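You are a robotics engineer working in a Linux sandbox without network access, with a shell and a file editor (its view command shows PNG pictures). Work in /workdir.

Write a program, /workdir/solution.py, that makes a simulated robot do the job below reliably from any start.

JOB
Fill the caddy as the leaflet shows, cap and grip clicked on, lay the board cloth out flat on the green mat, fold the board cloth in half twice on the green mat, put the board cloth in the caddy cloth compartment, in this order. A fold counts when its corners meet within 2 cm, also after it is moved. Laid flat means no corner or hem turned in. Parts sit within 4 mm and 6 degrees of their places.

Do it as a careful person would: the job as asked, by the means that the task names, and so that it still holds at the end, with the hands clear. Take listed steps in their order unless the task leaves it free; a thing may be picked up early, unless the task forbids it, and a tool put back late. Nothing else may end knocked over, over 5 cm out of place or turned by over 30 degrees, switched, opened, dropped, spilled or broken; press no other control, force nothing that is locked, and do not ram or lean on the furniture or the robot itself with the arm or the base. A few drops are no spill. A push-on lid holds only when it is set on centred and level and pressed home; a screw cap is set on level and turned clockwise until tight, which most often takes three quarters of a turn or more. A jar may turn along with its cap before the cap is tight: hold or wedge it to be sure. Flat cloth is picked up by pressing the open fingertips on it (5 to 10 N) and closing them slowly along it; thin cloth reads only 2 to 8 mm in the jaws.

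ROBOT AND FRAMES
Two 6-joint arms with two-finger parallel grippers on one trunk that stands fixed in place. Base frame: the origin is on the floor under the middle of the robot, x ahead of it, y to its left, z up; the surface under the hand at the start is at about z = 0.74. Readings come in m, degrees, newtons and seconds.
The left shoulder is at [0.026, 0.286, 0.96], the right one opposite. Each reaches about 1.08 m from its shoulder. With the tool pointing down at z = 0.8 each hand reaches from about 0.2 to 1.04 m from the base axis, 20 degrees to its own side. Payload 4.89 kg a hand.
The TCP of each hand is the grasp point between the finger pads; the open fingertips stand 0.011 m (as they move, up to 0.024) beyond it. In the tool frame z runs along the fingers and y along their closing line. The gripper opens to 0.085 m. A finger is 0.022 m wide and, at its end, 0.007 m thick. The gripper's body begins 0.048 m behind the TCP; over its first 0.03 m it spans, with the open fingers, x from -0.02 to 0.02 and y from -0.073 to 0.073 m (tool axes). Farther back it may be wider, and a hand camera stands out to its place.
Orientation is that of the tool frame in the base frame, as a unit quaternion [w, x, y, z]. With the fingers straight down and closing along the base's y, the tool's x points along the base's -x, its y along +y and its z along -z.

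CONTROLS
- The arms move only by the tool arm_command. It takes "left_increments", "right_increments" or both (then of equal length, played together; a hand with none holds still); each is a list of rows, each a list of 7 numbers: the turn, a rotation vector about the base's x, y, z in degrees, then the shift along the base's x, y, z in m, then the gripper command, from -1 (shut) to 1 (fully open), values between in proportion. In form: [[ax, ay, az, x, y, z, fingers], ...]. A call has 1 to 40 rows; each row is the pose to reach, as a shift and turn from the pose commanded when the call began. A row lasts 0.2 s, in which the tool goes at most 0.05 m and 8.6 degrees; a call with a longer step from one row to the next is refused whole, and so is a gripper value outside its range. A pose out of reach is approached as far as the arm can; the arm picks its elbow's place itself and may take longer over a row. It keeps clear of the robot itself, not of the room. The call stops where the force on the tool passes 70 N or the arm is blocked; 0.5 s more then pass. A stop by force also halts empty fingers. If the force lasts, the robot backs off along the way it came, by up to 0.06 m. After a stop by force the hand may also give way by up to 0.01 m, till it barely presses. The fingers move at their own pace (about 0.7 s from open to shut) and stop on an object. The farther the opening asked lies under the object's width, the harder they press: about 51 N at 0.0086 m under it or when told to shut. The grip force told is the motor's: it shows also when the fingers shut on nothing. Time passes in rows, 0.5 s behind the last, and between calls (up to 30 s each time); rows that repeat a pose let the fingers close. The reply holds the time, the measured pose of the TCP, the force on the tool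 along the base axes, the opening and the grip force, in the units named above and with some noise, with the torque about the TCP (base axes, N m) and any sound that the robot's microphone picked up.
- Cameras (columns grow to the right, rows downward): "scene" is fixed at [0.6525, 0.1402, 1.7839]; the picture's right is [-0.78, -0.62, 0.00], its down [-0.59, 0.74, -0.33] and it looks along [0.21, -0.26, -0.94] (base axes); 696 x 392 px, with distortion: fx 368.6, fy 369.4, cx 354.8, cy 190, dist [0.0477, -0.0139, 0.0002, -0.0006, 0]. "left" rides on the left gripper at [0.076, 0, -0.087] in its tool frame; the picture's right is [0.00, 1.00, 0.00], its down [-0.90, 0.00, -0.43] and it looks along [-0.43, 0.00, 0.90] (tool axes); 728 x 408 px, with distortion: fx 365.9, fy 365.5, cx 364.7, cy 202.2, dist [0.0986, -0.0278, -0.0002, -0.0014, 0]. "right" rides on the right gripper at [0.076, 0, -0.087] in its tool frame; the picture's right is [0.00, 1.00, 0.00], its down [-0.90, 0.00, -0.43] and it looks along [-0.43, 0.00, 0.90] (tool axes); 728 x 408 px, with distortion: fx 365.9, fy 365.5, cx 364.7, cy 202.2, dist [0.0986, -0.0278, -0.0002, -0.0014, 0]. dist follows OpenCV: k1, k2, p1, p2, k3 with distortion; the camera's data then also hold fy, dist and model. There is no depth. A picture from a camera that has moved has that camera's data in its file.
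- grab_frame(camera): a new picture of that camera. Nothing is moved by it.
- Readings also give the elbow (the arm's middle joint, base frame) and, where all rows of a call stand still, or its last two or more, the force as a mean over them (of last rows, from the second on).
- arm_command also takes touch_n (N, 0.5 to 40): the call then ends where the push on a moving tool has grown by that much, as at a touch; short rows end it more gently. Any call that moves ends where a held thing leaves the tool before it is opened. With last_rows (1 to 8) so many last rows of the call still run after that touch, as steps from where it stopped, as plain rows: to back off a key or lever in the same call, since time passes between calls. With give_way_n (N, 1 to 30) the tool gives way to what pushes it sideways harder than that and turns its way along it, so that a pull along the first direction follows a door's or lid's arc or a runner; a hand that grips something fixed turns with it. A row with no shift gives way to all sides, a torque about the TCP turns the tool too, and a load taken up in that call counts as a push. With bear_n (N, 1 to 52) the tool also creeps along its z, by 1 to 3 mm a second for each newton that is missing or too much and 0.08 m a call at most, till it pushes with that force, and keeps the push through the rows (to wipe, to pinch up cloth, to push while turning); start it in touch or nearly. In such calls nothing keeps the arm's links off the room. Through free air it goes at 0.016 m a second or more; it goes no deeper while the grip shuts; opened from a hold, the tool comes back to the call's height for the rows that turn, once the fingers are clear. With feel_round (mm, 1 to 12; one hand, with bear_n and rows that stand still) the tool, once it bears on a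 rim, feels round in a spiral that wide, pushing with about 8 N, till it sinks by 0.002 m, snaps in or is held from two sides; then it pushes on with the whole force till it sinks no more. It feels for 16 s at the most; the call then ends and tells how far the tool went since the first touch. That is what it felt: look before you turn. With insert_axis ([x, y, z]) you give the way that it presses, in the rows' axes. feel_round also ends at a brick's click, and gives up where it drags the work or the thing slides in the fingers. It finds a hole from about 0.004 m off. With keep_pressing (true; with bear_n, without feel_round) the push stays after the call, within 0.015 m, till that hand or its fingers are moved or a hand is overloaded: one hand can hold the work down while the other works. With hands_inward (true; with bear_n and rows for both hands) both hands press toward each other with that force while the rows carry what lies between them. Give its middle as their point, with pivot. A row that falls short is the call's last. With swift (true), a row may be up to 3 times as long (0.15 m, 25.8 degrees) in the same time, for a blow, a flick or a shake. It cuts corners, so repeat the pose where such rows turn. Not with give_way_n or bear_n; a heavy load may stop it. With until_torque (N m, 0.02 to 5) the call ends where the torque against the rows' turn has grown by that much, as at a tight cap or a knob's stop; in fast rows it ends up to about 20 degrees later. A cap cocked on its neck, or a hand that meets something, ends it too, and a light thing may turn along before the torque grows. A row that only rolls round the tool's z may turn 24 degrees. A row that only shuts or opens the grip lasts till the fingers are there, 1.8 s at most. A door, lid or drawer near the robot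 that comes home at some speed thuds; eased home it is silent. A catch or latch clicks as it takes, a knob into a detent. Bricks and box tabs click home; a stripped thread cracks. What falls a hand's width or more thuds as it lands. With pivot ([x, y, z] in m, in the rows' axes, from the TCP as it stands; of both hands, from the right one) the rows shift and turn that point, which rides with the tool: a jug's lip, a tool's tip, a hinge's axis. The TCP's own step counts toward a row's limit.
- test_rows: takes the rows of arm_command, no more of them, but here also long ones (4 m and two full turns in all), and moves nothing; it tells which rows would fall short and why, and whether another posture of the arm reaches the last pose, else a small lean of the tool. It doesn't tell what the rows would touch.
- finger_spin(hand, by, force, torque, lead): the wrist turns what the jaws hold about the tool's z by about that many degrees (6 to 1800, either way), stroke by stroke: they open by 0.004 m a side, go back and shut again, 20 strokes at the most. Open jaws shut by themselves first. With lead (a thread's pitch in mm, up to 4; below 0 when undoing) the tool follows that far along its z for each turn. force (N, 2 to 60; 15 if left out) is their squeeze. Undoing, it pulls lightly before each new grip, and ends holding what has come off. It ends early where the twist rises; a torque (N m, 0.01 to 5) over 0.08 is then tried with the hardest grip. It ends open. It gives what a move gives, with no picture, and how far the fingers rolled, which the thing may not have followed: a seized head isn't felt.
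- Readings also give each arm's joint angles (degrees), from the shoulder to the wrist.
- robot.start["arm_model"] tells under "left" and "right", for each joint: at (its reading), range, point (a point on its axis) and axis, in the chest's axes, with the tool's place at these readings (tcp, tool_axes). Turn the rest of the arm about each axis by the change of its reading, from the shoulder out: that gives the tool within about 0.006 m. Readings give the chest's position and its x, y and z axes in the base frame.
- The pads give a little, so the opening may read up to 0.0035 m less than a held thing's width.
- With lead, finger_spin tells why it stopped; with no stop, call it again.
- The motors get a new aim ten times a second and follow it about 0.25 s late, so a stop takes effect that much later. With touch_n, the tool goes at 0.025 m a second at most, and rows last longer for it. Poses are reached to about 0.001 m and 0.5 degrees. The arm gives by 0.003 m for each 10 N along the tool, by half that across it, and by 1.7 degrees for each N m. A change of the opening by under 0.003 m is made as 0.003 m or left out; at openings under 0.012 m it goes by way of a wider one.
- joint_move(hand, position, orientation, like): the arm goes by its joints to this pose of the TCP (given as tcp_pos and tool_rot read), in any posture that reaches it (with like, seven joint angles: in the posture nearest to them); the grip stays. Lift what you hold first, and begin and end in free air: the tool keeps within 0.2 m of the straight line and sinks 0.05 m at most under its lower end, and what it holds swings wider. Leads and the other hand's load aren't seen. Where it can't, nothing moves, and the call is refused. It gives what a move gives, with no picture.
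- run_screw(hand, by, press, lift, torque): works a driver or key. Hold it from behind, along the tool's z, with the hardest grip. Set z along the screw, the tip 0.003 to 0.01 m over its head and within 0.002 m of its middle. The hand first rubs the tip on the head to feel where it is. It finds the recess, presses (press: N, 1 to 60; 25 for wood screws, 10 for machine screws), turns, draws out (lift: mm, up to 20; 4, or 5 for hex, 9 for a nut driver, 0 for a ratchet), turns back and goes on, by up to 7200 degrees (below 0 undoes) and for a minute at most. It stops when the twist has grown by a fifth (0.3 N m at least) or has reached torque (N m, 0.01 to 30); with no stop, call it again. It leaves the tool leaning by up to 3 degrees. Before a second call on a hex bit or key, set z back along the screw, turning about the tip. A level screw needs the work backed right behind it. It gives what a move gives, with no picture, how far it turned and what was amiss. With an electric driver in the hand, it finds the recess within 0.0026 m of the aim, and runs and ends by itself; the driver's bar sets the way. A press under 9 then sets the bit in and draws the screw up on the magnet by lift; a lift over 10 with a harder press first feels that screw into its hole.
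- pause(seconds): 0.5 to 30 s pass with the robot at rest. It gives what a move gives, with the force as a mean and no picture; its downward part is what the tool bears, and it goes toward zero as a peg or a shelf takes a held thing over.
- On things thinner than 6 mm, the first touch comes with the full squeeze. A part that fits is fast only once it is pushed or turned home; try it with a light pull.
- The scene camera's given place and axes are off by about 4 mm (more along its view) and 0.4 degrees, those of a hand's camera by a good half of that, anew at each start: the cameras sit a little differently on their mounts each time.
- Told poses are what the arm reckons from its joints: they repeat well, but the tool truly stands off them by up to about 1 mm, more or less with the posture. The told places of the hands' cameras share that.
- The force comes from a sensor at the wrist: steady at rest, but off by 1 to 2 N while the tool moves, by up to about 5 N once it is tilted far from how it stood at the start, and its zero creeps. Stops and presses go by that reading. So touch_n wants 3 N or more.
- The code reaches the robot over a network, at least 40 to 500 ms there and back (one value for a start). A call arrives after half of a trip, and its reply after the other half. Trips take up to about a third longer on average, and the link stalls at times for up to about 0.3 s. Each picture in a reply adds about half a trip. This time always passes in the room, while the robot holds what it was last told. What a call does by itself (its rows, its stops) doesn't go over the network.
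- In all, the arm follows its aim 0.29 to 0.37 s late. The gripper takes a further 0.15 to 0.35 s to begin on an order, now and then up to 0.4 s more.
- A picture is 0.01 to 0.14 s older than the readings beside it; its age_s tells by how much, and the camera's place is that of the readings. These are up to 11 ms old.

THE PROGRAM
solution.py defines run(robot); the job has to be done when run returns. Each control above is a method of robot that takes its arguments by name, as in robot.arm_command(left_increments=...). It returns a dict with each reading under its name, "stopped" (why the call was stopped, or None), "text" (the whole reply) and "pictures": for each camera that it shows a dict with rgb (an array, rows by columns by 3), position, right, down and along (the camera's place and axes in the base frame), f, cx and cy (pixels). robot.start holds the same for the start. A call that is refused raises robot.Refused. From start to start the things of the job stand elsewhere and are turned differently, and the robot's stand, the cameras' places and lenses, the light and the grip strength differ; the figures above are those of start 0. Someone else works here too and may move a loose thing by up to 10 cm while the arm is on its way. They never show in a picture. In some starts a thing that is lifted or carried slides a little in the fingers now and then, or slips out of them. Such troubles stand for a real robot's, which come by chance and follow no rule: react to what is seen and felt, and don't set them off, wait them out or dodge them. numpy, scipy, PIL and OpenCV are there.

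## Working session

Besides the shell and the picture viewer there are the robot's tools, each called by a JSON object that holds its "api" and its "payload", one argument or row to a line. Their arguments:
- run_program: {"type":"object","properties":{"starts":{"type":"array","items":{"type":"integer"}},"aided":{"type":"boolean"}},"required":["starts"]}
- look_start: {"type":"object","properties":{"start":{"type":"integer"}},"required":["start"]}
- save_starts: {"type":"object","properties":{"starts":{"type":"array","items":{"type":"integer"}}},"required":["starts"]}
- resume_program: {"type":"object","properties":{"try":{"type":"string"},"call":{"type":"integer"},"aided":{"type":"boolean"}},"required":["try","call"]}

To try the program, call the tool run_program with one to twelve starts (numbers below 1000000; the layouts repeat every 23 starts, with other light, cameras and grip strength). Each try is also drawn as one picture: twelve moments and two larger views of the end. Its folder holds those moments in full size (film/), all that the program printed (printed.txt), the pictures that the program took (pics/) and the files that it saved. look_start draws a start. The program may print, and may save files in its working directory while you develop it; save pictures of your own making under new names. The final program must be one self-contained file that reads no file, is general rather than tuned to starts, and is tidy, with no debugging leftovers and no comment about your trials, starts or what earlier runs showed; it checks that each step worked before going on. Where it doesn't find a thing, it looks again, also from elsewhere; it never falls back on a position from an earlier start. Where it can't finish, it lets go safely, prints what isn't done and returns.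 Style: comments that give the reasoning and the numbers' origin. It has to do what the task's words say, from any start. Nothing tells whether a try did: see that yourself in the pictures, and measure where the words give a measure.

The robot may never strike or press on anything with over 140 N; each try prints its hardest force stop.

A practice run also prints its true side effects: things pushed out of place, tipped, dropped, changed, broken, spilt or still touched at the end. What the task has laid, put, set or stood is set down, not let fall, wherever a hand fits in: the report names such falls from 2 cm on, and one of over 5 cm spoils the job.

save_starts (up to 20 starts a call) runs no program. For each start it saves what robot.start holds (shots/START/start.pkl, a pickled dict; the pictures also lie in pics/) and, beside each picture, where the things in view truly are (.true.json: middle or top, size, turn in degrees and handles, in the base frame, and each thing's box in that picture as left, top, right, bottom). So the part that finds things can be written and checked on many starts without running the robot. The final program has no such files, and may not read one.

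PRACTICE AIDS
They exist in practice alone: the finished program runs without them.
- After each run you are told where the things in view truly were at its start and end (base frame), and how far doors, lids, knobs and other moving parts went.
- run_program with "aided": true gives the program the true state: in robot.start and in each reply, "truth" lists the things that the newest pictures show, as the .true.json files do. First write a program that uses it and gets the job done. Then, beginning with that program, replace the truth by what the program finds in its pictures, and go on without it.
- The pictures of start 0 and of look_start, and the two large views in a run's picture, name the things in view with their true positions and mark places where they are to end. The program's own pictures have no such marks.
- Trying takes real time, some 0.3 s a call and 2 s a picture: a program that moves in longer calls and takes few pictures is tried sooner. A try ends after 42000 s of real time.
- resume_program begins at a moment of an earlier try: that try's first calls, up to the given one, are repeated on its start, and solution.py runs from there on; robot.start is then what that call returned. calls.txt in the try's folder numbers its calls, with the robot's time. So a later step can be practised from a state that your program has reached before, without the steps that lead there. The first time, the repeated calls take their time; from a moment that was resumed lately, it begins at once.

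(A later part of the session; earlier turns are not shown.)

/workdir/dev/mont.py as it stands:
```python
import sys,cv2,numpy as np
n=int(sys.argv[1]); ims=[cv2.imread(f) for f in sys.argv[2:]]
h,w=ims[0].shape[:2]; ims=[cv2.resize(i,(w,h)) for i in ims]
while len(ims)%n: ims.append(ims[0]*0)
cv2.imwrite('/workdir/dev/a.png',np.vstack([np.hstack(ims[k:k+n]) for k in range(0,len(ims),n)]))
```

{"api": "run_program", "payload": {
  "starts": [40,44,30,34,0,1,2,3,4,5,6,8],
  "aided": true
}}

```text
start 40: the program ran to its end; ended at 394 s after 225 calls; force stops 0; side effects: none; picture: runs/078_start40/film.png
truly, at the start (base frame, m): kit caddy middle [0.802, -0.192, 0.759], turned -113.0 degrees; kit pen middle [0.945, -0.478, 0.812], turned -90.0 degrees; kit pen middle [0.945, -0.386, 0.812], turned -90.0 degrees; kit pen middle [0.945, -0.524, 0.812], turned -90.0 degrees; kit pen middle [0.945, -0.432, 0.812], turned -90.0 degrees; cleaner bottle middle [0.94, -0.602, 0.798], turned -160.0 degrees; eraser pad middle [0.636, -0.46, 0.751], turned 87.0 degrees; spray cap middle [0.831, -0.431, 0.755], turned -4.0 degrees; eraser grip middle [0.78, -0.587, 0.751], turned 138.0 degrees; board cloth middle [0.86, 0.245, 0.763], its own corners [[0.778, 0.173, 0.745], [0.845, 0.239, 0.741], [0.872, 0.368, 0.742], [0.866, 0.179, 0.743]], 19% lying open; green mat top [0.835, 0.058, 0.742], turned -90.0 degrees; caddy cloth compartment top [0.755, -0.171, 0.745], turned -113.0 degrees
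truly, at the end (base frame, m): kit caddy middle [0.802, -0.192, 0.759], turned -114.0 degrees; kit pen middle [0.958, -0.17, 0.813], turned -49.0 degrees; kit pen middle [0.943, -0.204, 0.813], turned 19.0 degrees; kit pen middle [0.929, -0.237, 0.813], turned -24.0 degrees; kit pen middle [0.966, -0.297, 0.771], turned -90.0 degrees; cleaner bottle middle [0.869, -0.302, 0.803], turned -159.0 degrees; eraser pad middle [0.891, -0.192, 0.784], turned 66.0 degrees; spray cap middle [0.869, -0.302, 0.852], turned 5.0 degrees; eraser grip middle [0.891, -0.193, 0.798], turned -114.0 degrees; board cloth middle [0.86, 0.245, 0.763], its own corners [[0.778, 0.173, 0.745], [0.845, 0.239, 0.741], [0.872, 0.368, 0.742], [0.866, 0.179, 0.743]], 19% lying open; green mat top [0.835, 0.058, 0.742], turned -90.0 degrees; caddy cloth compartment top [0.755, -0.171, 0.745], turned -114.0 degrees
SLIPPED grip 92.3000 [ 0.7791 -0.5861  0.8257]
   found grip [ 0.7728 -0.58    0.74  ] 1.0000
MOVED grip False
SLIPPED bottle 184.0000 [ 0.8852 -0.4311  0.989 ]
   found bottle [ 0.8855 -0.4309  0.74  ] 1.0000
SLIPPED green pen 369.8000 [ 0.9306 -0.3639  1.0154]
   found green pen [ 0.9141 -0.2463  0.7473] -0.0009
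TROUBLE there is no room to take the green pen

start 44: the program ran to its end; ended at 214 s after 111 calls; force stops 0; side effects: none; picture: runs/078_start44/film.png
truly, at the start (base frame, m): kit caddy middle [0.804, -0.158, 0.759], turned -97.0 degrees; kit pen middle [0.945, -0.478, 0.812], turned -90.0 degrees; kit pen middle [0.945, -0.386, 0.812], turned -90.0 degrees; kit pen middle [0.945, -0.524, 0.812], turned -90.0 degrees; kit pen middle [0.945, -0.432, 0.812], turned -90.0 degrees; cleaner bottle middle [1.039, -0.176, 0.798], turned 113.0 degrees; eraser pad middle [0.782, -0.405, 0.751], turned 174.0 degrees; spray cap middle [0.745, -0.338, 0.755], turned -43.0 degrees; eraser grip middle [0.836, -0.644, 0.751], turned -23.0 degrees; board cloth middle [0.867, 0.278, 0.762], its own corners [[0.743, 0.261, 0.743], [0.884, 0.273, 0.741], [0.904, 0.383, 0.741], [0.884, 0.178, 0.749]], 21% lying open; green mat top [0.835, 0.058, 0.742], turned -90.0 degrees; caddy cloth compartment top [0.753, -0.151, 0.746], turned -97.0 degrees
truly, at the end (base frame, m): kit caddy middle [0.784, -0.159, 0.759], turned -97.0 degrees; kit pen middle [0.945, -0.478, 0.812], turned -90.0 degrees; kit pen middle [0.945, -0.386, 0.812], turned -90.0 degrees; kit pen middle [0.945, -0.524, 0.812], turned -90.0 degrees; kit pen middle [0.945, -0.432, 0.812], turned -90.0 degrees; cleaner bottle middle [1.032, -0.216, 0.76], turned 88.0 degrees; eraser pad middle [0.871, -0.135, 0.784], turned -97.0 degrees; spray cap middle [0.745, -0.338, 0.755], turned -43.0 degrees; eraser grip middle [0.871, -0.135, 0.799], turned 82.0 degrees; board cloth middle [0.867, 0.278, 0.762], its own corners [[0.743, 0.261, 0.743], [0.884, 0.273, 0.741], [0.904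, 0.383, 0.741], [0.884, 0.178, 0.749]], 21% lying open; green mat top [0.835, 0.058, 0.742], turned -90.0 degrees; caddy cloth compartment top [0.733, -0.152, 0.746], turned -97.0 degrees
SLIPPED grip 114.4000 [ 0.8353 -0.644   0.8274]
   found grip [ 0.8346 -0.6491  0.74  ] 1.0000
SLIPPED bottle 186.5000 [ 0.9458 -0.2119  0.9891]
   found bottle [ 0.9743 -0.2147  0.7574] -0.0023
TROUBLE there is no room to take the bottle

start 30: the program crashed; ended at 178 s after 91 calls; force stops 0; side effects: none; picture: runs/078_start30/film.png
truly, at the start (base frame, m): kit caddy middle [0.852, -0.168, 0.758], turned 89.0 degrees; kit pen middle [0.945, -0.428, 0.812], turned -90.0 degrees; kit pen middle [0.945, -0.336, 0.812], turned -90.0 degrees; kit pen middle [0.945, -0.474, 0.812], turned -90.0 degrees; kit pen middle [0.945, -0.382, 0.812], turned -90.0 degrees; cleaner bottle middle [0.76, -0.556, 0.798], turned 147.0 degrees; eraser pad middle [0.667, -0.383, 0.751], turned -44.0 degrees; spray cap middle [0.872, -0.501, 0.755], turned 79.0 degrees; eraser grip middle [0.817, -0.414, 0.751], turned -89.0 degrees; board cloth middle [0.788, 0.344, 0.759], its own corners [[0.676, 0.307, 0.741], [0.779, 0.323, 0.741], [0.885, 0.449, 0.741], [0.791, 0.267, 0.744]], 26% lying open; green mat top [0.835, 0.108, 0.742], turned -90.0 degrees; caddy cloth compartment top [0.904, -0.169, 0.744], turned 89.0 degrees
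truly, at the end (base frame, m): kit caddy middle [0.852, -0.168, 0.758], turned 89.0 degrees; kit pen middle [0.945, -0.428, 0.812], turned -90.0 degrees; kit pen middle [0.945, -0.336, 0.812], turned -90.0 degrees; kit pen middle [0.945, -0.474, 0.812], turned -90.0 degrees; kit pen middle [0.945, -0.382, 0.812], turned -90.0 degrees; cleaner bottle middle [0.76, -0.556, 0.798], turned 147.0 degrees; eraser pad middle [0.77, -0.201, 0.782], turned -91.0 degrees; spray cap middle [0.872, -0.501, 0.755], turned 79.0 degrees; eraser grip middle [0.802, -0.414, 0.763], turned -92.0 degrees; board cloth middle [0.788, 0.344, 0.759], its own corners [[0.676, 0.307, 0.741], [0.779, 0.323, 0.741], [0.885, 0.449, 0.741], [0.791, 0.267, 0.744]], 26% lying open; green mat top [0.835, 0.108, 0.742], turned -90.0 degrees; caddy cloth compartment top [0.904, -0.169, 0.744], turned 89.0 degrees; leaflet middle [1.156, -0.122, 0.873], turned -99.0 degrees
SLIPPED pad 63.0000 [ 0.6673 -0.3842  0.8747]
   found pad [ 0.6663 -0.3825  0.74  ] 1.0000
SLIPPED grip 126.0000 [ 0.8168 -0.4158  0.8265]
Traceback (most recent call last):
  File "solution.py", line 2129, in run
    eyes.survey(); kit.fill()
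                   ~~~~~~~~^^
  File "solution.py", line 1449, in fill
    self.fit(name)
    ~~~~~~~~^^^^^^
  File "solution.py", line 1363, in fit
    eyes.find(name, also=[self.seat(name)[0]])
    ~~~~~~~~~^^^^^^^^^^^^^^^^^^^^^^^^^^^^^^^^^
  File "solution.py", line 877, in find
    found = right_way_round(self.fit(found, pictures, LYING), pictures)
  File "solution.py", line 777, in right_way_round
    dbg('  round', [[round(float(evidence(t, p)), 2) for p in pictures] for t in (part, other)])  #DBG
                                 ~~~~~~~~^^^^^^
  File "solution.py", line 775, in evidence
    return facing * ({'cap': 0.4, 'bottle': 0.7}[part.name] - colours(0).mean())
                     ~~~~~~~~~~~~~~~~~~~~~~~~~~~^^^^^^^^^^^
KeyError: 'grip'

start 34: the program ran to its end; ended at 325 s after 177 calls; force stops 0; side effects: none; picture: runs/078_start34/film.png
truly, at the start (base frame, m): kit caddy middle [0.781, -0.127, 0.76], turned 167.0 degrees; kit pen middle [0.945, -0.428, 0.812], turned -90.0 degrees; kit pen middle [0.945, -0.336, 0.812], turned -90.0 degrees; kit pen middle [0.945, -0.474, 0.812], turned -90.0 degrees; kit pen middle [0.945, -0.382, 0.812], turned -90.0 degrees; cleaner bottle middle [0.87, -0.523, 0.798], turned -34.0 degrees; eraser pad middle [0.756, -0.466, 0.751], turned 89.0 degrees; spray cap middle [0.966, -0.162, 0.755], turned -58.0 degrees; eraser grip middle [1.066, -0.376, 0.751], turned -135.0 degrees; board cloth middle [0.834, 0.303, 0.76], its own corners [[0.743, 0.262, 0.743], [0.836, 0.3, 0.741], [0.885, 0.395, 0.749], [0.846, 0.228, 0.743]], 23% lying open; green mat top [0.835, 0.108, 0.742], turned -90.0 degrees; caddy cloth compartment top [0.793, -0.076, 0.746], turned 167.0 degrees
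truly, at the end (base frame, m): kit caddy middle [0.782, -0.127, 0.76], turned 167.0 degrees; kit pen middle [0.945, -0.428, 0.812], turned -90.0 degrees; kit pen middle [0.945, -0.336, 0.812], turned -90.0 degrees; kit pen middle [0.945, -0.474, 0.812], turned -90.0 degrees; kit pen middle [0.945, -0.382, 0.812], turned -90.0 degrees; cleaner bottle middle [0.686, -0.212, 0.804], turned -25.0 degrees; eraser pad middle [0.798, -0.214, 0.783], turned 167.0 degrees; spray cap middle [0.988, -0.153, 0.753], turned -83.0 degrees; eraser grip middle [0.798, -0.214, 0.798], turned 167.0 degrees; board cloth middle [0.834, 0.303, 0.76], its own corners [[0.743, 0.262, 0.743], [0.836, 0.3, 0.741], [0.885, 0.395, 0.749], [0.846, 0.228, 0.743]], 23% lying open; green mat top [0.835, 0.108, 0.742], turned -90.0 degrees; caddy cloth compartment top [0.793, -0.076, 0.746], turned 167.0 degrees
SLIPPED grip 93.1000 [ 1.0578 -0.3784  0.8247]
   found grip [ 1.0635 -0.38    0.74  ] 1.0000
MOVED grip False
SLIPPED bottle 207.8000 [ 0.7271 -0.3478  0.9894]
   found bottle [ 0.7269 -0.3473  0.74  ] 1.0000
SLIPPED bottle 237.1000 [ 0.6479 -0.3477  0.9528]
   found bottle [ 0.6955 -0.3473  0.74  ] 1.0000
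SLIPPED cap 293.6000 [ 0.9557 -0.1622  0.872 ]
   found cap [ 0.9734 -0.1545  0.7517] 0.0007
TROUBLE there is no room to take the cap

start 0: the program ran to its end; ended at 564 s after 206 calls; force stops 0; side effects: none; picture: runs/078_start0/film.png
truly, at the start (base frame, m): kit caddy middle [0.789, -0.145, 0.76], turned -145.0 degrees; kit pen middle [0.945, -0.478, 0.812], turned -90.0 degrees; kit pen middle [0.945, -0.386, 0.812], turned -90.0 degrees; kit pen middle [0.945, -0.524, 0.812], turned -90.0 degrees; kit pen middle [0.945, -0.432, 0.812], turned -90.0 degrees; cleaner bottle middle [0.655, -0.416, 0.798], turned 12.0 degrees; eraser pad middle [1.045, -0.431, 0.751], turned 72.0 degrees; spray cap middle [0.698, -0.48, 0.755], turned 83.0 degrees; eraser grip middle [0.811, -0.456, 0.751], turned -10.0 degrees; board cloth middle [0.79, 0.314, 0.761], its own corners [[0.676, 0.291, 0.743], [0.779, 0.32, 0.741], [0.885, 0.412, 0.741], [0.739, 0.26, 0.794]], 20% lying open; green mat top [0.835, 0.058, 0.742], turned -90.0 degrees; caddy cloth compartment top [0.759, -0.103, 0.746], turned -145.0 degrees
truly, at the end (base frame, m): 
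  tap [ 0.     -0.0015] [-0.0004  0.0012  0.0072]
  tap [0.     0.0015] [ 0.0005 -0.0018  0.0028]
SLIPPED grip 140.3000 [ 0.8109 -0.4564  0.8264]
   found grip [ 0.8003 -0.5227  0.74  ] 1.0000
  felt grip 7 [ 0.0037 -0.0009  0.0089] [-0.11 -0.6   7.61] 0.0468
SLIPPED grip 221.4000 [ 0.8001 -0.5809  0.9183]
   found grip [ 0.7964 -0.5419  0.74  ] 1.0000
  felt grip 7 [ 0.0038 -0.0015  0.0085] [-0.18 -0.94  7.2 ] 0.0468
SLIPPED grip 325.5000 [ 0.8009 -0.5804  0.9177]
   found grip [ 0.7993 -0.5801  0.74  ] 1.0000
  felt grip 7 [ 0.0038 -0.002   0.0085] [-0.16 -0.91  7.14] 0.0468
  felt grip 7 [ 0.0039 -0.0013  0.0081] [-0.28 -0.87  6.93] 0.0468
  felt grip 7 [ 0.0035 -0.001   0.0086] [-0.37 -0.9   6.86] 0.0468
TROUBLE the grip is not in its place

start 1: the program ran to its end; ended at 531 s after 275 calls; force stops 0; side effects: none; picture: runs/078_start1/film.png
truly, at the start (base frame, m): kit caddy middle [0.814, -0.057, 0.76], turned -106.0 degrees; kit pen middle [0.945, -0.428, 0.812], turned -90.0 degrees; kit pen middle [0.945, -0.336, 0.812], turned -90.0 degrees; kit pen middle [0.945, -0.474, 0.812], turned -90.0 degrees; kit pen middle [0.945, -0.382, 0.812], turned -90.0 degrees; cleaner bottle middle [0.83, -0.413, 0.798], turned 84.0 degrees; eraser pad middle [0.701, -0.431, 0.751], turned -91.0 degrees; spray cap middle [0.903, -0.46, 0.755], turned 94.0 degrees; eraser grip middle [1.088, -0.351, 0.751], turned 43.0 degrees; board cloth middle [0.807, 0.395, 0.761], its own corners [[0.713, 0.338, 0.741], [0.814, 0.37, 0.741], [0.873, 0.502, 0.741], [0.808, 0.344, 0.751]], 20% lying open; green mat top [0.835, 0.108, 0.742], turned -90.0 degrees; caddy cloth compartment top [0.764, -0.043, 0.746], turned -106.0 degrees
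truly, at the end (base frame, m): kit caddy middle [0.757, -0.075, 0.76], turned -108.0 degrees; kit pen middle [0.91, -0.039, 0.814], turned -32.0 degrees; kit pen middle [0.899, -0.074, 0.814], turned 35.0 degrees; kit pen middle [0.888, -0.107, 0.813], turned -19.0 degrees; kit pen middle [0.877, -0.142, 0.813], turned -96.0 degrees; cleaner bottle middle [0.834, -0.178, 0.804], turned 95.0 degrees; eraser pad middle [0.846, -0.069, 0.784], turned -107.0 degrees; spray cap middle [0.834, -0.179, 0.852], turned 112.0 degrees; eraser grip middle [0.846, -0.069, 0.799], turned 73.0 degrees; board cloth middle [0.807, 0.395, 0.761], its own corners [[0.713, 0.338, 0.741], [0.814, 0.37, 0.741], [0.873, 0.502, 0.741], [0.808, 0.344, 0.751]], 20% lying open; green mat top [0.835, 0.108, 0.742], turned -90.0 degrees; caddy cloth compartment top [0.708, -0.059, 0.746], turned -108.0 degrees
SLIPPED grip 102.2000 [ 1.0795 -0.353   0.8284]
   found grip [ 1.1017 -0.3464  0.74  ] 1.0000
SLIPPED bottle 215.0000 [ 0.7845 -0.2761  0.9889]
   found bottle [ 0.784  -0.2761  0.74  ] 1.0000
SLIPPED green pen 417.6000 [ 0.9154 -0.2807  1.015 ]
   found green pen [ 0.9157 -0.2843  0.745 ] 1.0000
  felt green pen 7 [ 0.0044 -0.0022  0.0363] [ 0.96 -0.75  7.86] 0.0156
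DONE 525.1000

start 2: the program ran to its end; ended at 593 s after 327 calls; force stops 0; side effects: none; picture: runs/078_start2/film.png
truly, at the start (base frame, m): kit caddy middle [0.76, -0.118, 0.759], turned -177.0 degrees; kit pen middle [0.945, -0.428, 0.812], turned -90.0 degrees; kit pen middle [0.945, -0.336, 0.812], turned -90.0 degrees; kit pen middle [0.945, -0.474, 0.812], turned -90.0 degrees; kit pen middle [0.945, -0.382, 0.812], turned -90.0 degrees; cleaner bottle middle [0.968, -0.253, 0.798], turned -42.0 degrees; eraser pad middle [0.825, -0.399, 0.751], turned -119.0 degrees; spray cap middle [1.024, -0.455, 0.755], turned 141.0 degrees; eraser grip middle [0.737, -0.581, 0.751], turned 166.0 degrees; board cloth middle [0.87, 0.356, 0.76], its own corners [[0.759, 0.319, 0.741], [0.872, 0.333, 0.741], [0.947, 0.454, 0.741], [0.874, 0.292, 0.742]], 23% lying open; green mat top [0.835, 0.108, 0.742], turned -90.0 degrees; caddy cloth compartment top [0.758, -0.066, 0.746], turned -177.0 degrees
truly, at the end (base frame, m): kit caddy middle [0.761, -0.122, 0.759], turned -177.0 degrees; kit pen middle [0.851, -0.251, 0.812], turned -80.0 degrees; kit pen middle [0.814, -0.253, 0.812], turned -50.0 degrees; kit pen middle [0.779, -0.256, 0.812], turned -74.0 degrees; kit pen middle [0.743, -0.258, 0.812], turned -72.0 degrees; cleaner bottle middle [0.693, -0.231, 0.803], turned -62.0 degrees; eraser pad middle [0.8, -0.201, 0.783], turned -176.0 degrees; spray cap middle [0.693, -0.232, 0.852], turned 158.0 degrees; eraser grip middle [0.8, -0.201, 0.798], turned -177.0 degrees; board cloth middle [0.87, 0.356, 0.76], its own corners [[0.759, 0.319, 0.741], [0.872, 0.333, 0.741], [0.947, 0.454, 0.741], [0.874, 0.292, 0.742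]], 23% lying open; green mat top [0.835, 0.108, 0.742], turned -90.0 degrees; caddy cloth compartment top [0.758, -0.07, 0.746], turned -177.0 degrees
SLIPPED grip 78.4000 [ 0.7354 -0.5812  0.8264]
   found grip [ 0.7398 -0.5671  0.74  ] 1.0000
SLIPPED bottle 138.6000 [ 0.7949 -0.2383  0.9896]
   found bottle [ 0.7934 -0.3666  0.7589] 0.0012
MOVED bottle True
MOVED caddy
  felt bottle 7 [0.0002 0.0032 0.0217] [-0.4  -1.69  6.84] 0.0381
MOVED bottle False
  felt bottle 7 [ 0.0038 -0.002   0.0378] [-0.04 -0.25  7.3 ] 0.0384
MOVED bottle True
MOVED bottle False
SLIPPED green pen 552.5000 [ 0.8575 -0.3293  1.0154]
   found green pen [ 0.8593 -0.3293  0.745 ] 1.0000
DONE 590.5000

start 3: the program ran to its end; ended at 413 s after 240 calls; force stops 0; side effects: none; picture: runs/078_start3/film.png
truly, at the start (base frame, m): kit caddy middle [0.765, -0.004, 0.76], turned -161.0 degrees; kit pen middle [0.945, -0.328, 0.812], turned -90.0 degrees; kit pen middle [0.945, -0.236, 0.812], turned -90.0 degrees; kit pen middle [0.945, -0.374, 0.812], turned -90.0 degrees; kit pen middle [0.945, -0.282, 0.812], turned -90.0 degrees; cleaner bottle middle [0.837, -0.258, 0.798], turned -160.0 degrees; eraser pad middle [0.697, -0.271, 0.751], turned -45.0 degrees; spray cap middle [1.033, -0.386, 0.755], turned -31.0 degrees; eraser grip middle [0.875, -0.49, 0.751], turned -152.0 degrees; board cloth middle [0.877, 0.426, 0.759], its own corners [[0.771, 0.399, 0.741], [0.873, 0.407, 0.741], [0.978, 0.521, 0.741], [0.863, 0.364, 0.743]], 26% lying open; green mat top [0.835, 0.208, 0.742], turned -90.0 degrees; caddy cloth compartment top [0.748, 0.046, 0.746], turned -161.0 degrees
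truly, at the end (base frame, m): kit caddy middle [0.765, -0.004, 0.76], turned -161.0 degrees; kit pen middle [0.887, -0.104, 0.813], turned -74.0 degrees; kit pen middle [0.853, -0.116, 0.813], turned -29.0 degrees; kit pen middle [0.819, -0.128, 0.813], turned -74.0 degrees; kit pen middle [0.784, -0.14, 0.812], turned -92.0 degrees; cleaner bottle middle [0.73, -0.127, 0.804], turned -154.0 degrees; eraser pad middle [0.825, -0.069, 0.784], turned 19.0 degrees; spray cap middle [0.73, -0.128, 0.852], turned -14.0 degrees; eraser grip middle [0.825, -0.069, 0.798], turned -161.0 degrees; board cloth middle [0.877, 0.426, 0.759], its own corners [[0.771, 0.399, 0.741], [0.873, 0.407, 0.741], [0.978, 0.521, 0.741], [0.863, 0.364, 0.743]], 26% lying open; green mat top [0.835, 0.208, 0.742], turned -90.0 degrees; caddy cloth compartment top [0.748, 0.045, 0.746], turned -161.0 degrees
SLIPPED grip 88.1000 [ 0.8748 -0.4898  0.8263]
   found grip [ 0.8766 -0.4946  0.74  ] 1.0000
SLIPPED bottle 156.2000 [ 0.7335 -0.1904  0.9893]
   found bottle [ 0.7495 -0.2161  0.7588] 0.0005
MOVED bottle True
NOT IN PLACE bottle
   found bottle [ 0.7297 -0.1278  0.746 ] 1.0000
SLIPPED green pen 358.5000 [ 0.8769 -0.2227  1.0149]
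   found green pen [ 0.8769 -0.2244  0.745 ] 1.0000
DONE 409.7000

start 4: the program ran to its end; ended at 453 s after 246 calls; force stops 0; side effects: none; picture: runs/078_start4/film.png
truly, at the start (base frame, m): kit caddy middle [0.798, -0.118, 0.759], turned -111.0 degrees; kit pen middle [0.945, -0.428, 0.812], turned -90.0 degrees; kit pen middle [0.945, -0.336, 0.812], turned -90.0 degrees; kit pen middle [0.945, -0.474, 0.812], turned -90.0 degrees; kit pen middle [0.945, -0.382, 0.812], turned -90.0 degrees; cleaner bottle middle [0.866, -0.329, 0.798], turned -16.0 degrees; eraser pad middle [0.85, -0.508, 0.751], turned -65.0 degrees; spray cap middle [1.013, -0.329, 0.755], turned 27.0 degrees; eraser grip middle [0.757, -0.37, 0.751], turned -161.0 degrees; board cloth middle [0.825, 0.334, 0.761], its own corners [[0.769, 0.238, 0.744], [0.814, 0.323, 0.741], [0.835, 0.477, 0.741], [0.817, 0.282, 0.787]], 20% lying open; green mat top [0.835, 0.108, 0.742], turned -90.0 degrees; caddy cloth compartment top [0.75, -0.1, 0.746], turned -111.0 degrees
truly, at the end (base frame, m): kit caddy middle [0.778, -0.119, 0.759], turned -110.0 degrees; kit pen middle [0.932, -0.09, 0.814], turned -44.0 degrees; kit pen middle [0.92, -0.123, 0.813], turned 27.0 degrees; kit pen middle [0.908, -0.157, 0.813], turned -24.0 degrees; kit pen middle [0.895, -0.191, 0.813], turned 1.0 degrees; cleaner bottle middle [0.85, -0.224, 0.803], turned -2.0 degrees; eraser pad middle [0.868, -0.115, 0.784], turned -111.0 degrees; spray cap middle [0.85, -0.225, 0.852], turned 32.0 degrees; eraser grip middle [0.868, -0.115, 0.799], turned -111.0 degrees; board cloth middle [0.825, 0.334, 0.761], its own corners [[0.769, 0.238, 0.744], [0.814, 0.323, 0.741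], [0.835, 0.477, 0.741], [0.817, 0.282, 0.787]], 20% lying open; green mat top [0.835, 0.108, 0.742], turned -90.0 degrees; caddy cloth compartment top [0.729, -0.101, 0.746], turned -110.0 degrees
SLIPPED grip 106.3000 [ 0.7565 -0.3705  0.8267]
   found grip [ 0.7606 -0.3835  0.74  ] 1.0000
SLIPPED bottle 172.3000 [ 0.8086 -0.2748  0.9892]
   found bottle [ 0.8098 -0.2749  0.74  ] 1.0000
MOVED blue pen False
SLIPPED green pen 375.1000 [ 0.9231 -0.3021  1.0164]
   found green pen [ 0.9234 -0.3051  0.745 ] 1.0000
  felt green pen 7 [-0.0049 -0.0048  0.0051] [ 1.48 -0.72  6.79] 0.0155
DONE 449.3000

start 5: the program ran to its end; ended at 407 s after 235 calls; force stops 0; side effects: care pen green on the floor; picture: runs/078_start5/film.png
truly, at the start (base frame, m): kit caddy middle [0.852, -0.216, 0.759], turned 103.0 degrees; kit pen middle [0.945, -0.528, 0.812], turned -90.0 degrees; kit pen middle [0.945, -0.436, 0.812], turned -90.0 degrees; kit pen middle [0.945, -0.574, 0.812], turned -90.0 degrees; kit pen middle [0.945, -0.482, 0.812], turned -90.0 degrees; cleaner bottle middle [0.652, -0.519, 0.798], turned 86.0 degrees; eraser pad middle [0.814, -0.468, 0.751], turned 1.0 degrees; spray cap middle [0.998, -0.539, 0.755], turned -129.0 degrees; eraser grip middle [0.866, -0.66, 0.751], turned -68.0 degrees; board cloth middle [0.836, 0.192, 0.763], its own corners [[0.731, 0.125, 0.745], [0.826, 0.184, 0.741], [0.894, 0.309, 0.743], [0.846, 0.125, 0.743]], 22% lying open; green mat top [0.835, 0.008, 0.742], turned -90.0 degrees; caddy cloth compartment top [0.903, -0.204, 0.746], turned 103.0 degrees
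truly, at the end (base frame, m): kit caddy middle [0.852, -0.218, 0.759], turned 103.0 degrees; kit pen middle [0.74, -0.329, 0.812], turned -74.0 degrees; kit pen middle [0.732, -0.293, 0.813], turned -104.0 degrees; kit pen middle [0.723, -0.259, 0.813], turned -138.0 degrees; kit pen middle [0.431, -1.352, 0.008], turned 141.0 degrees; cleaner bottle middle [0.735, -0.17, 0.805], turned 92.0 degrees; eraser pad middle [0.78, -0.269, 0.783], turned 102.0 degrees; spray cap middle [0.735, -0.171, 0.853], turned -103.0 degrees; eraser grip middle [0.78, -0.269, 0.798], turned -78.0 degrees; board cloth middle [0.836, 0.192, 0.763], its own corners [[0.731, 0.125, 0.745], [0.826, 0.184, 0.741], [0.894, 0.309, 0.743], [0.846, 0.125, 0.743]], 22% lying open; green mat top [0.835, 0.008, 0.742], turned -90.0 degrees; caddy cloth compartment top [0.902, -0.206, 0.746], turned 103.0 degrees
MOVED pad False
SLIPPED grip 107.5000 [ 0.8664 -0.6595  0.8262]
   found grip [ 0.9001 -0.6512  0.74  ] 1.0000
SLIPPED bottle 173.8000 [ 0.6461 -0.3231  0.9887]
   found bottle [ 0.6467 -0.3235  0.74  ] 1.0000
boxed in cap
SLIPPED green pen 368.2000 [ 0.8474 -0.3722  1.0159]
TROUBLE the green pen is nowhere to be seen

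start 6: the program ran to its end; ended at 274 s after 136 calls; force stops 0; side effects: none; picture: runs/078_start6/film.png
truly, at the start (base frame, m): kit caddy middle [0.814, -0.053, 0.76], turned -120.0 degrees; kit pen middle [0.945, -0.428, 0.812], turned -90.0 degrees; kit pen middle [0.945, -0.336, 0.812], turned -90.0 degrees; kit pen middle [0.945, -0.474, 0.812], turned -90.0 degrees; kit pen middle [0.945, -0.382, 0.812], turned -90.0 degrees; cleaner bottle middle [1.032, -0.283, 0.798], turned 111.0 degrees; eraser pad middle [1.009, -0.597, 0.751], turned -135.0 degrees; spray cap middle [0.739, -0.352, 0.755], turned 40.0 degrees; eraser grip middle [0.786, -0.541, 0.751], turned -32.0 degrees; board cloth middle [0.824, 0.338, 0.76], its own corners [[0.771, 0.249, 0.744], [0.809, 0.329, 0.741], [0.829, 0.483, 0.741], [0.876, 0.272, 0.745]], 20% lying open; green mat top [0.835, 0.108, 0.742], turned -90.0 degrees; caddy cloth compartment top [0.769, -0.026, 0.746], turned -120.0 degrees
truly, at the end (base frame, m): kit caddy middle [0.776, -0.093, 0.76], turned -121.0 degrees; kit pen middle [0.945, -0.428, 0.812], turned -90.0 degrees; kit pen middle [0.945, -0.336, 0.812], turned -90.0 degrees; kit pen middle [0.945, -0.474, 0.812], turned -90.0 degrees; kit pen middle [0.945, -0.382, 0.812], turned -90.0 degrees; cleaner bottle middle [1.01, -0.283, 0.76], turned 65.0 degrees; eraser pad middle [0.865, -0.105, 0.784], turned -121.0 degrees; spray cap middle [0.739, -0.352, 0.755], turned 40.0 degrees; eraser grip middle [0.865, -0.106, 0.799], turned 59.0 degrees; board cloth middle [0.824, 0.338, 0.76], its own corners [[0.771, 0.249, 0.744], [0.809, 0.329, 0.741], [0.829, 0.483, 0.741], [0.876, 0.272, 0.745]], 20% lying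 open; green mat top [0.835, 0.108, 0.742], turned -90.0 degrees; caddy cloth compartment top [0.731, -0.067, 0.746], turned -121.0 degrees
  tap [ 0.     -0.0015] [-0.0004  0.001   0.0045]
  tap [0.     0.0015] [ 0.001  -0.0006  0.003 ]
  tap [-0.0015  0.    ] [0.0008 0.0014 0.0027]
  tap [0.0015 0.    ] [-0.0005 -0.0006  0.0026]
  tap [-0.0015 -0.0015] [-0.0008  0.0024  0.0049]
  tap [-0.0015  0.0015] [0.0017 0.0002 0.0027]
  tap [ 0.0015 -0.0015] [-0.0013 -0.0006  0.0032]
  tap [0.0015 0.0015] [ 0.0003 -0.0019  0.0027]
  tap [ 0.    -0.003] [-0.0024  0.0018  0.0047]
  tap [0.    0.003] [ 0.0015 -0.0008  0.0035]
  tap [-0.003  0.   ] [0.0022 0.003  0.0047]
  tap [0.003 0.   ] [-0.0014 -0.0025  0.0042]
  tap (0, 0) [-0.0002  0.0002  0.0028]
SLIPPED grip 164.7000 [ 0.7852 -0.5416  0.8264]
   found grip [ 0.7838 -0.5594  0.74  ] 1.0000
SLIPPED bottle 246.4000 [ 0.9249 -0.2446  0.9889]
   found bottle [ 0.9579 -0.2577  0.7537] -0.0032
TROUBLE there is no room to take the bottle

start 8: the program ran to its end; ended at 201 s after 111 calls; force stops 0; side effects: none; picture: runs/078_start8/film.png
truly, at the start (base frame, m): kit caddy middle [0.857, -0.108, 0.76], turned -107.0 degrees; kit pen middle [0.945, -0.478, 0.812], turned -90.0 degrees; kit pen middle [0.945, -0.386, 0.812], turned -90.0 degrees; kit pen middle [0.945, -0.524, 0.812], turned -90.0 degrees; kit pen middle [0.945, -0.432, 0.812], turned -90.0 degrees; cleaner bottle middle [1.132, -0.404, 0.798], turned -61.0 degrees; eraser pad middle [0.755, -0.52, 0.751], turned 29.0 degrees; spray cap middle [1.059, -0.447, 0.755], turned 28.0 degrees; eraser grip middle [0.825, -0.339, 0.751], turned -177.0 degrees; board cloth middle [0.848, 0.242, 0.762], its own corners [[0.76, 0.172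, 0.743], [0.847, 0.232, 0.742], [0.898, 0.363, 0.741], [0.854, 0.18, 0.743]], 25% lying open; green mat top [0.835, 0.058, 0.742], turned -90.0 degrees; caddy cloth compartment top [0.807, -0.093, 0.746], turned -107.0 degrees
truly, at the end (base frame, m): kit caddy middle [0.78, -0.127, 0.76], turned -107.0 degrees; kit pen middle [0.945, -0.478, 0.812], turned -90.0 degrees; kit pen middle [0.945, -0.386, 0.812], turned -90.0 degrees; kit pen middle [0.945, -0.524, 0.812], turned -90.0 degrees; kit pen middle [0.945, -0.432, 0.812], turned -90.0 degrees; cleaner bottle middle [1.052, -0.248, 0.76], turned -44.0 degrees; eraser pad middle [0.87, -0.119, 0.784], turned 73.0 degrees; spray cap middle [1.059, -0.447, 0.755], turned 28.0 degrees; eraser grip middle [0.87, -0.119, 0.799], turned -107.0 degrees; board cloth middle [0.848, 0.242, 0.762], its own corners [[0.76, 0.172, 0.743], [0.847, 0.232, 0.742], [0.898, 0.363, 0.741], [0.854, 0.18, 0.743]], 25% lying open; green mat top [0.835, 0.058, 0.742], turned -90.0 degrees; caddy cloth compartment top [0.73, -0.112, 0.746], turned -107.0 degrees
SLIPPED grip 107.6000 [ 0.825  -0.3386  0.8267]
   found grip [ 0.8293 -0.3774  0.74  ] 1.0000
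SLIPPED bottle 173.7000 [ 0.9868 -0.3139  0.9889]
   found bottle [ 1.0133 -0.2893  0.7582] 0.0000
TROUBLE there is no room to take the bottle
```

```bash
cd /workdir; grep -A14 "SLIPPED green" runs/078_start40/log.txt | cut -c1-140; grep -h "  round" runs/078*/log.txt; grep -h -A1 "  round" runs/078*/log.txt | grep audit; n=$(grep -A1 "SLIPPED green" runs/078_start40/log.txt | tail -1 | sed 's/.*v0*\([0-9]*\)_.*/\1/'); python3 dev/mont.py 3 $(for k in 0 1 2; do printf "runs/078_start40/v%03d_right.png " $((n+k)); done)
```

```text
SLIPPED green pen 369.8000 [ 0.9306 -0.3639  1.0154]
  pic v063_right 375.9000
  pic v064_right 379.7000
  pic v065_right 383.5000
  search green pen ['0.98/1.6', '1.00/0.5', '0.55/2.0', '0.52/2.2'] [ 1.0241 -0.3236  0.7494] -0.0003
  pic v066_right 386.6000
  pic v067_right 390.3000
  round [[0.0, 0.54], [0.24, 0.33]]
    audit green pen err [  3.2  12.5 -23.7] tilt 69  BAD
   found green pen [ 0.9141 -0.2463  0.7473] -0.0009
TROUBLE there is no room to take the green pen
  round [[0.07, -0.0], [0.0, -0.07]]
  round [[0.05, 0.0], [0.0, -0.19]]
  round [[-0.01, -0.0], [0.0, 0.16]]
  round [[0.11, 0.0], [-0.0, -0.0]]
  round [[0.0, 0.54], [0.24, 0.33]]
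  round [[0.14, 0.0], [0.0, 0.0]]
  round [[0.0, 0.0], [0.0, 0.16]]
  round [[0.16, 0.0], [0.0, 0.0]]
    audit bottle err [ 1.3 36.4 -1. ] tilt 90  BAD
    audit bottle err [-3.4  2.   2.6] tilt 90  BAD
    audit bottle err [-1.8  6.5 -1.2] tilt 90  BAD
    audit cap err [ 0.3  0.2 -1.3] tilt 90  
    audit green pen err [  3.2  12.5 -23.7] tilt 69  BAD
    audit bottle err [ 0.3 -0.3 -2.7] tilt 90  
    audit bottle err [ 0.6  1.1 -6.5] tilt 90  BAD
    audit bottle err [ 1.8  0.2 -1.8] tilt 90  
```

View /workdir/dev/a.png

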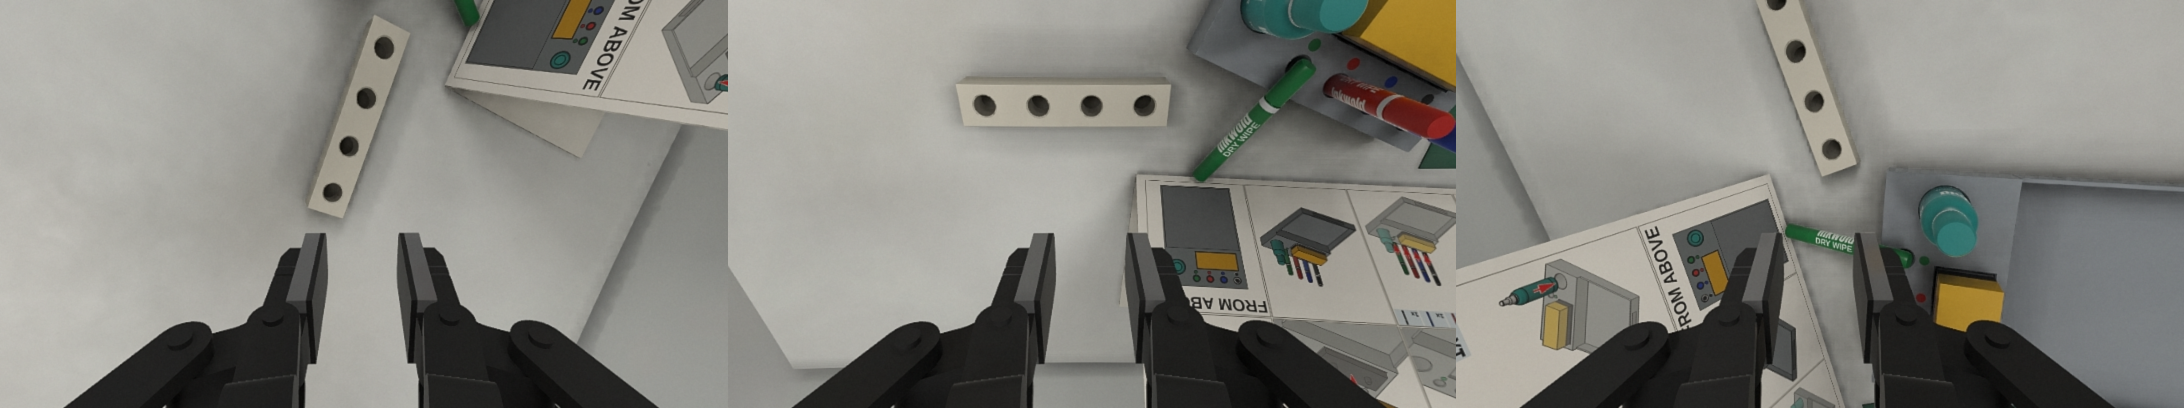

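```bash
cd /workdir; sed -n '/SLIPPED bottle/,/take cap/p' runs/078_start2/log.txt | grep -v "pic v\|audit caddy\|check caddy" | cut -c1-130 | head -70; grep -B7 "SLIPPED bottle 237" runs/078_start34/log.txt | cut -c1-200; grep -B3 -A2 "touch pad" runs/078_start6/log.txt; grep -h "touch pad" runs/07[78]*/log.txt | awk '{printf "%s ", $0}' | sed 's/touch pad//g' | tr -s ' ' | cut -c1-1500
```

```text
SLIPPED bottle 138.6000 [ 0.7949 -0.2383  0.9896]
  search bottle ['0.86/1.2', '0.62/0.6', '0.45/1.2', '0.32/1.8'] [ 0.7934 -0.3725  0.7604] 0.0004
  round [[0.07, -0.0], [0.0, -0.07]]
    audit bottle err [ 1.3 36.4 -1. ] tilt 90  BAD
   found bottle [ 0.7934 -0.3666  0.7589] 0.0012
take bottle [ 0.7934 -0.3666  0.7589] lean 30 roll 78 [0.     0.     0.1561] 0.0021 True
  check bottle match 0.87 views 1.00 [-2.  -6.3  0. ] -2.2
    audit bottle err [ 1.5 30.  -1. ] tilt 90  BAD
MOVED bottle True
take bottle [ 0.7914 -0.3729  0.7589] lean 30 roll 76 [0.     0.     0.1561] 0.0027 True
  check bottle match 0.85 views 1.00 [ 4. -0.  0.] 3.3
    audit bottle err [ 2.2 30.1 -1. ] tilt 90  BAD
  check bottle match 0.88 views 1.00 [-0.5  0.6  0. ] -0.4
    audit bottle err [ 2.1 30.7 -1. ] tilt 90  BAD
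  at [-0.0005 -0.0001 -0.0004] [-0.5 -0.5  2.6]
  held 0.0381 28.1000 [-2.24 -1.45  6.69] [-0.0001  0.0002  0.0016]
put bottle [ 0.689  -0.2339  0.8221] roll 76 [0.    0.    0.167]
  load bottle match 1.00 views 0.04 [ 0. -0. -9.]
    inhand bottle err [ 1.8  0.2 32. ] tilt 177  BAD
  search caddy ['0.41/26.1', '0.41/25.6', '0.40/26.6', '0.17/2.8'] [ 0.7625 -0.1204  0.741 ] 1.0000
  search caddy ['0.71/20.8', '0.71/20.4', '0.71/20.5', '0.14/18.0'] [ 0.7629 -0.1202  0.741 ] 1.0000
MOVED caddy
put bottle [ 0.6924 -0.2228  0.8312] roll -78 [0.    0.    0.167]
  load bottle match 1.00 views 0.04 [-0.  -0.  -0.1]
    inhand bottle err [-1.5 -1.2 22.4] tilt 177  BAD
  touch bottle [-0.0005 -0.0002  0.0221] [ 0.3 -0.8  0.9]
   ! 245.8000 the right tool went since the first touch: [-0.0001, -0.0029, -0.0002]
  felt bottle 3 [-0.0005 -0.003   0.0216] [-0.48 -1.23  6.69] 0.0381
   ! 262.8000 the right tool went since the first touch: [0.0009, 0.0061, 0.0]
  felt bottle 7 [0.0002 0.0032 0.0217] [-0.4  -1.69  6.84] 0.0381
  set down bottle [ 0.78   -0.4082  0.74  ] [-0.     -0.0001  0.022 ]
take bottle [ 0.78   -0.4082  0.74  ] lean 3 roll -0 [-0.1    0.03   0.173] 0.0099 True
  check bottle match 0.44 views 0.60 [27.3  1.8  0. ] 2.2
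    audit bottle err [-2.  -4.2  0. ] tilt 180  BAD
MOVED bottle False
  search bottle ['1.00/2.0', '1.00/2.4', '0.81/2.8', '0.74/2.8'] [ 0.7877 -0.4052  0.7786] 0.9965
    audit bottle err [ 1.   0.1 38.4] tilt 180  BAD
take bottle [ 0.7877 -0.4052  0.7786] lean 8 roll -1 [-0.1     0.03    0.1344] 0.0025 True
  check bottle match 1.00 views 0.59 [-1.5  0.8 -0. ] 2.3
    audit bottle err [-0.5  0.7 38.4] tilt 180  BAD
  check bottle match 0.73 views 0.73 [ 1.4 -0.2 -0. ] 2.5
    audit bottle err [ 0.9  0.3 38.4] tilt 180  BAD
  at [-0.0001 -0.0001 -0.0002] [-0.3 -0.1  0.5]
  held 0.0384 28.2000 [-0.61 -0.01  1.99] [-0.0002 -0.0001 -0.    ]
put bottle [ 0.6971 -0.2298  0.822 ] roll -0 [0.    0.    0.167]
  load bottle match 0.00 views 0.00 [0. 0. 0.]
    inhand bottle err [ 4.5  0.3 38.6] tilt 175  BAD
  touch bottle [ 0.0005 -0.      0.0381] [ 0.1 -0.2  1.5]
   ! 328.4000 the right tool went since the first touch: [-0.0023, -0.0002, -0.0002]
  felt bottle 3 [-0.0024 -0.0002  0.0379] [ 0.29 -0.06  7.28] 0.0384
   ! 345.3000 the right tool went since the first touch: [0.0063, -0.0017, -0.0002]
  felt bottle 7 [ 0.0038 -0.002   0.0378] [-0.04 -0.25  7.3 ] 0.0384
  set down bottle [ 0.78   -0.4082  0.74  ] [0.0017 0.0006 0.0363]
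   ! 355.2000 heard: thud
take bottle [ 0.78   -0.4082  0.74  ] lean 3 roll -0 [-0.1    0.03   0.173] 0.0099 True
  check bottle match 0.69 views 0.53 [19.9  2.5  0. ] 3.1
    audit bottle err [-62.1   6.3  38. ] tilt 90  BAD
MOVED bottle True
take bottle [ 0.7999 -0.4057  0.74  ] lean 3 roll 2 [-0.1    0.03   0.173] 0.0099 True
  check bottle match 0.48 views 0.66 [12.2 -1.4  0. ] -1.1
    audit bottle err [-62.1   6.3  38. ] tilt 90  BAD
MOVED bottle False
  search bottle ['0.99/3.0', '0.44/3.0', '0.41/1.9', '0.33/2.4'] [ 0.9205 -0.4141  0.7573] 0.0010
  round [[0.05, 0.0], [0.0, -0.19]]
    audit bottle err [-3.4  2.   2.6] tilt 90  BAD
take bottle [ 0.9165 -0.4139  0.7626] lean 48 roll 5 [-0.015   0.      0.1524] 0.0145 True
  check bottle match 1.00 views 0.41 [-2.   0.6 -0. ] 1.5
    audit bottle err [-5.5  1.1  2.6] tilt 90  BAD
  check bottle match 0.84 views 0.71 [ 2.9 -1.4 -0. ] -1.0
    audit bottle err [-2.6  0.7  2.6] tilt 90  BAD
    audit bottle err [0.5 0.5 0. ] tilt 0  
  pic v039_right 229.4000
  check bottle match 1.00 views 0.74 [0.  0.2 0. ] 2.6
    audit bottle err [0.5 0.7 0. ] tilt 0  
  at [-0.0006  0.0002  0.0002] [ 0.4 -0.2  0.5]
  held 0.0388 26.8000 [ 0.24 -0.48  0.63] [-0.0007  0.0002  0.0004]
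   ! 237.1000 stopped in row 7 (right hand): the held thing left the tool; the commanded pose is now the measured one
SLIPPED bottle 237.1000 [ 0.6479 -0.3477  0.9528]
  pic v015_right 95.4000
  check caddy match 1.00 views 4.54 [-0.1 -0.2 -0. ] -0.0
    audit caddy err [ 0.1  0.7 -0.5] tilt 1 yaw -0.7 
  touch pad [0.0002 0.0002 0.0029] [ 0.3  0.1 -0.1]
  tap [ 0.     -0.0015] [-0.0004  0.001   0.0045]
  tap [0.     0.0015] [ 0.001  -0.0006  0.003 ]
 [0.0003 0.0007 0.0005] [ 0.5 -0.5 0.8] [ 0.0001 0.0006 -0. ] [-0.3 -1.1 -0.1] [ 0.0001 0.0002 -0.0011] [0.3 0. 0.6] [-0. 0.0002 -0.0002] [ 0.3 -0.2 1.5] [-0.0002 -0.0006 -0.0001] [0.1 0.3 0.7] [-0.0003 -0.0001 0.0001] [ 0.2 -0.7 0.6] [-0.0003 -0.0001 -0.0006] [-0.1 -0.3 0.8] [0.0001 0.0004 0.0005] [-0.2 -0.7 0.8] [-0.0001 -0.0003 -0.0002] [-0.2 0.5 2. ] [0.0004 0.0003 0.0006] [0. 0.2 0.7] [-0.0001 0.0003 0.0005] [-0.4 0.6 0.8] [0.0003 0.0007 0.0008] [ 0. -0.3 1. ] [0.0003 0.0002 0.0068] [ 0.3 -0.5 -0.5] [0.0006 0.0001 0.0019] [0. 0.4 0.5] [0.0008 0.0001 0. ] [0.6 0.5 2. ] [-0.0003 0.0001 0.0001] [-0.1 -0.2 0.8] [-0.0005 0.0003 -0.0009] [0.1 0.3 0.8] [0.0003 0.0003 0.0001] [ 0.9 -0.5 1. ] [0.0004 0.0004 0.0018] [-0.3 -0.6 1. ] [-0.0005 -0.0005 0.0001] [ 0. -0.6 0. ] [ 0.0004 -0. -0.0003] [ 0. -0.2 0.8] [0.0001 0.0003 0.0003] [-0.5 0.4 1.8] [0.0002 0.0002 0.0029] [ 0.3 0.1 -0.1] [0.0008 0.0003 0.0009] [0.2 0.5 0.2] 
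```

```bash
cd /workdir; python3 dev/mont.py 2 $(for s in 2 34; do grep -B2 "  round" runs/078_start$s/log.txt | grep "pic v" | head -2 | awk -v s=$s '{print "runs/078_start" s "/" $2 ".png"}'; done)
```

```text
(no output)
```

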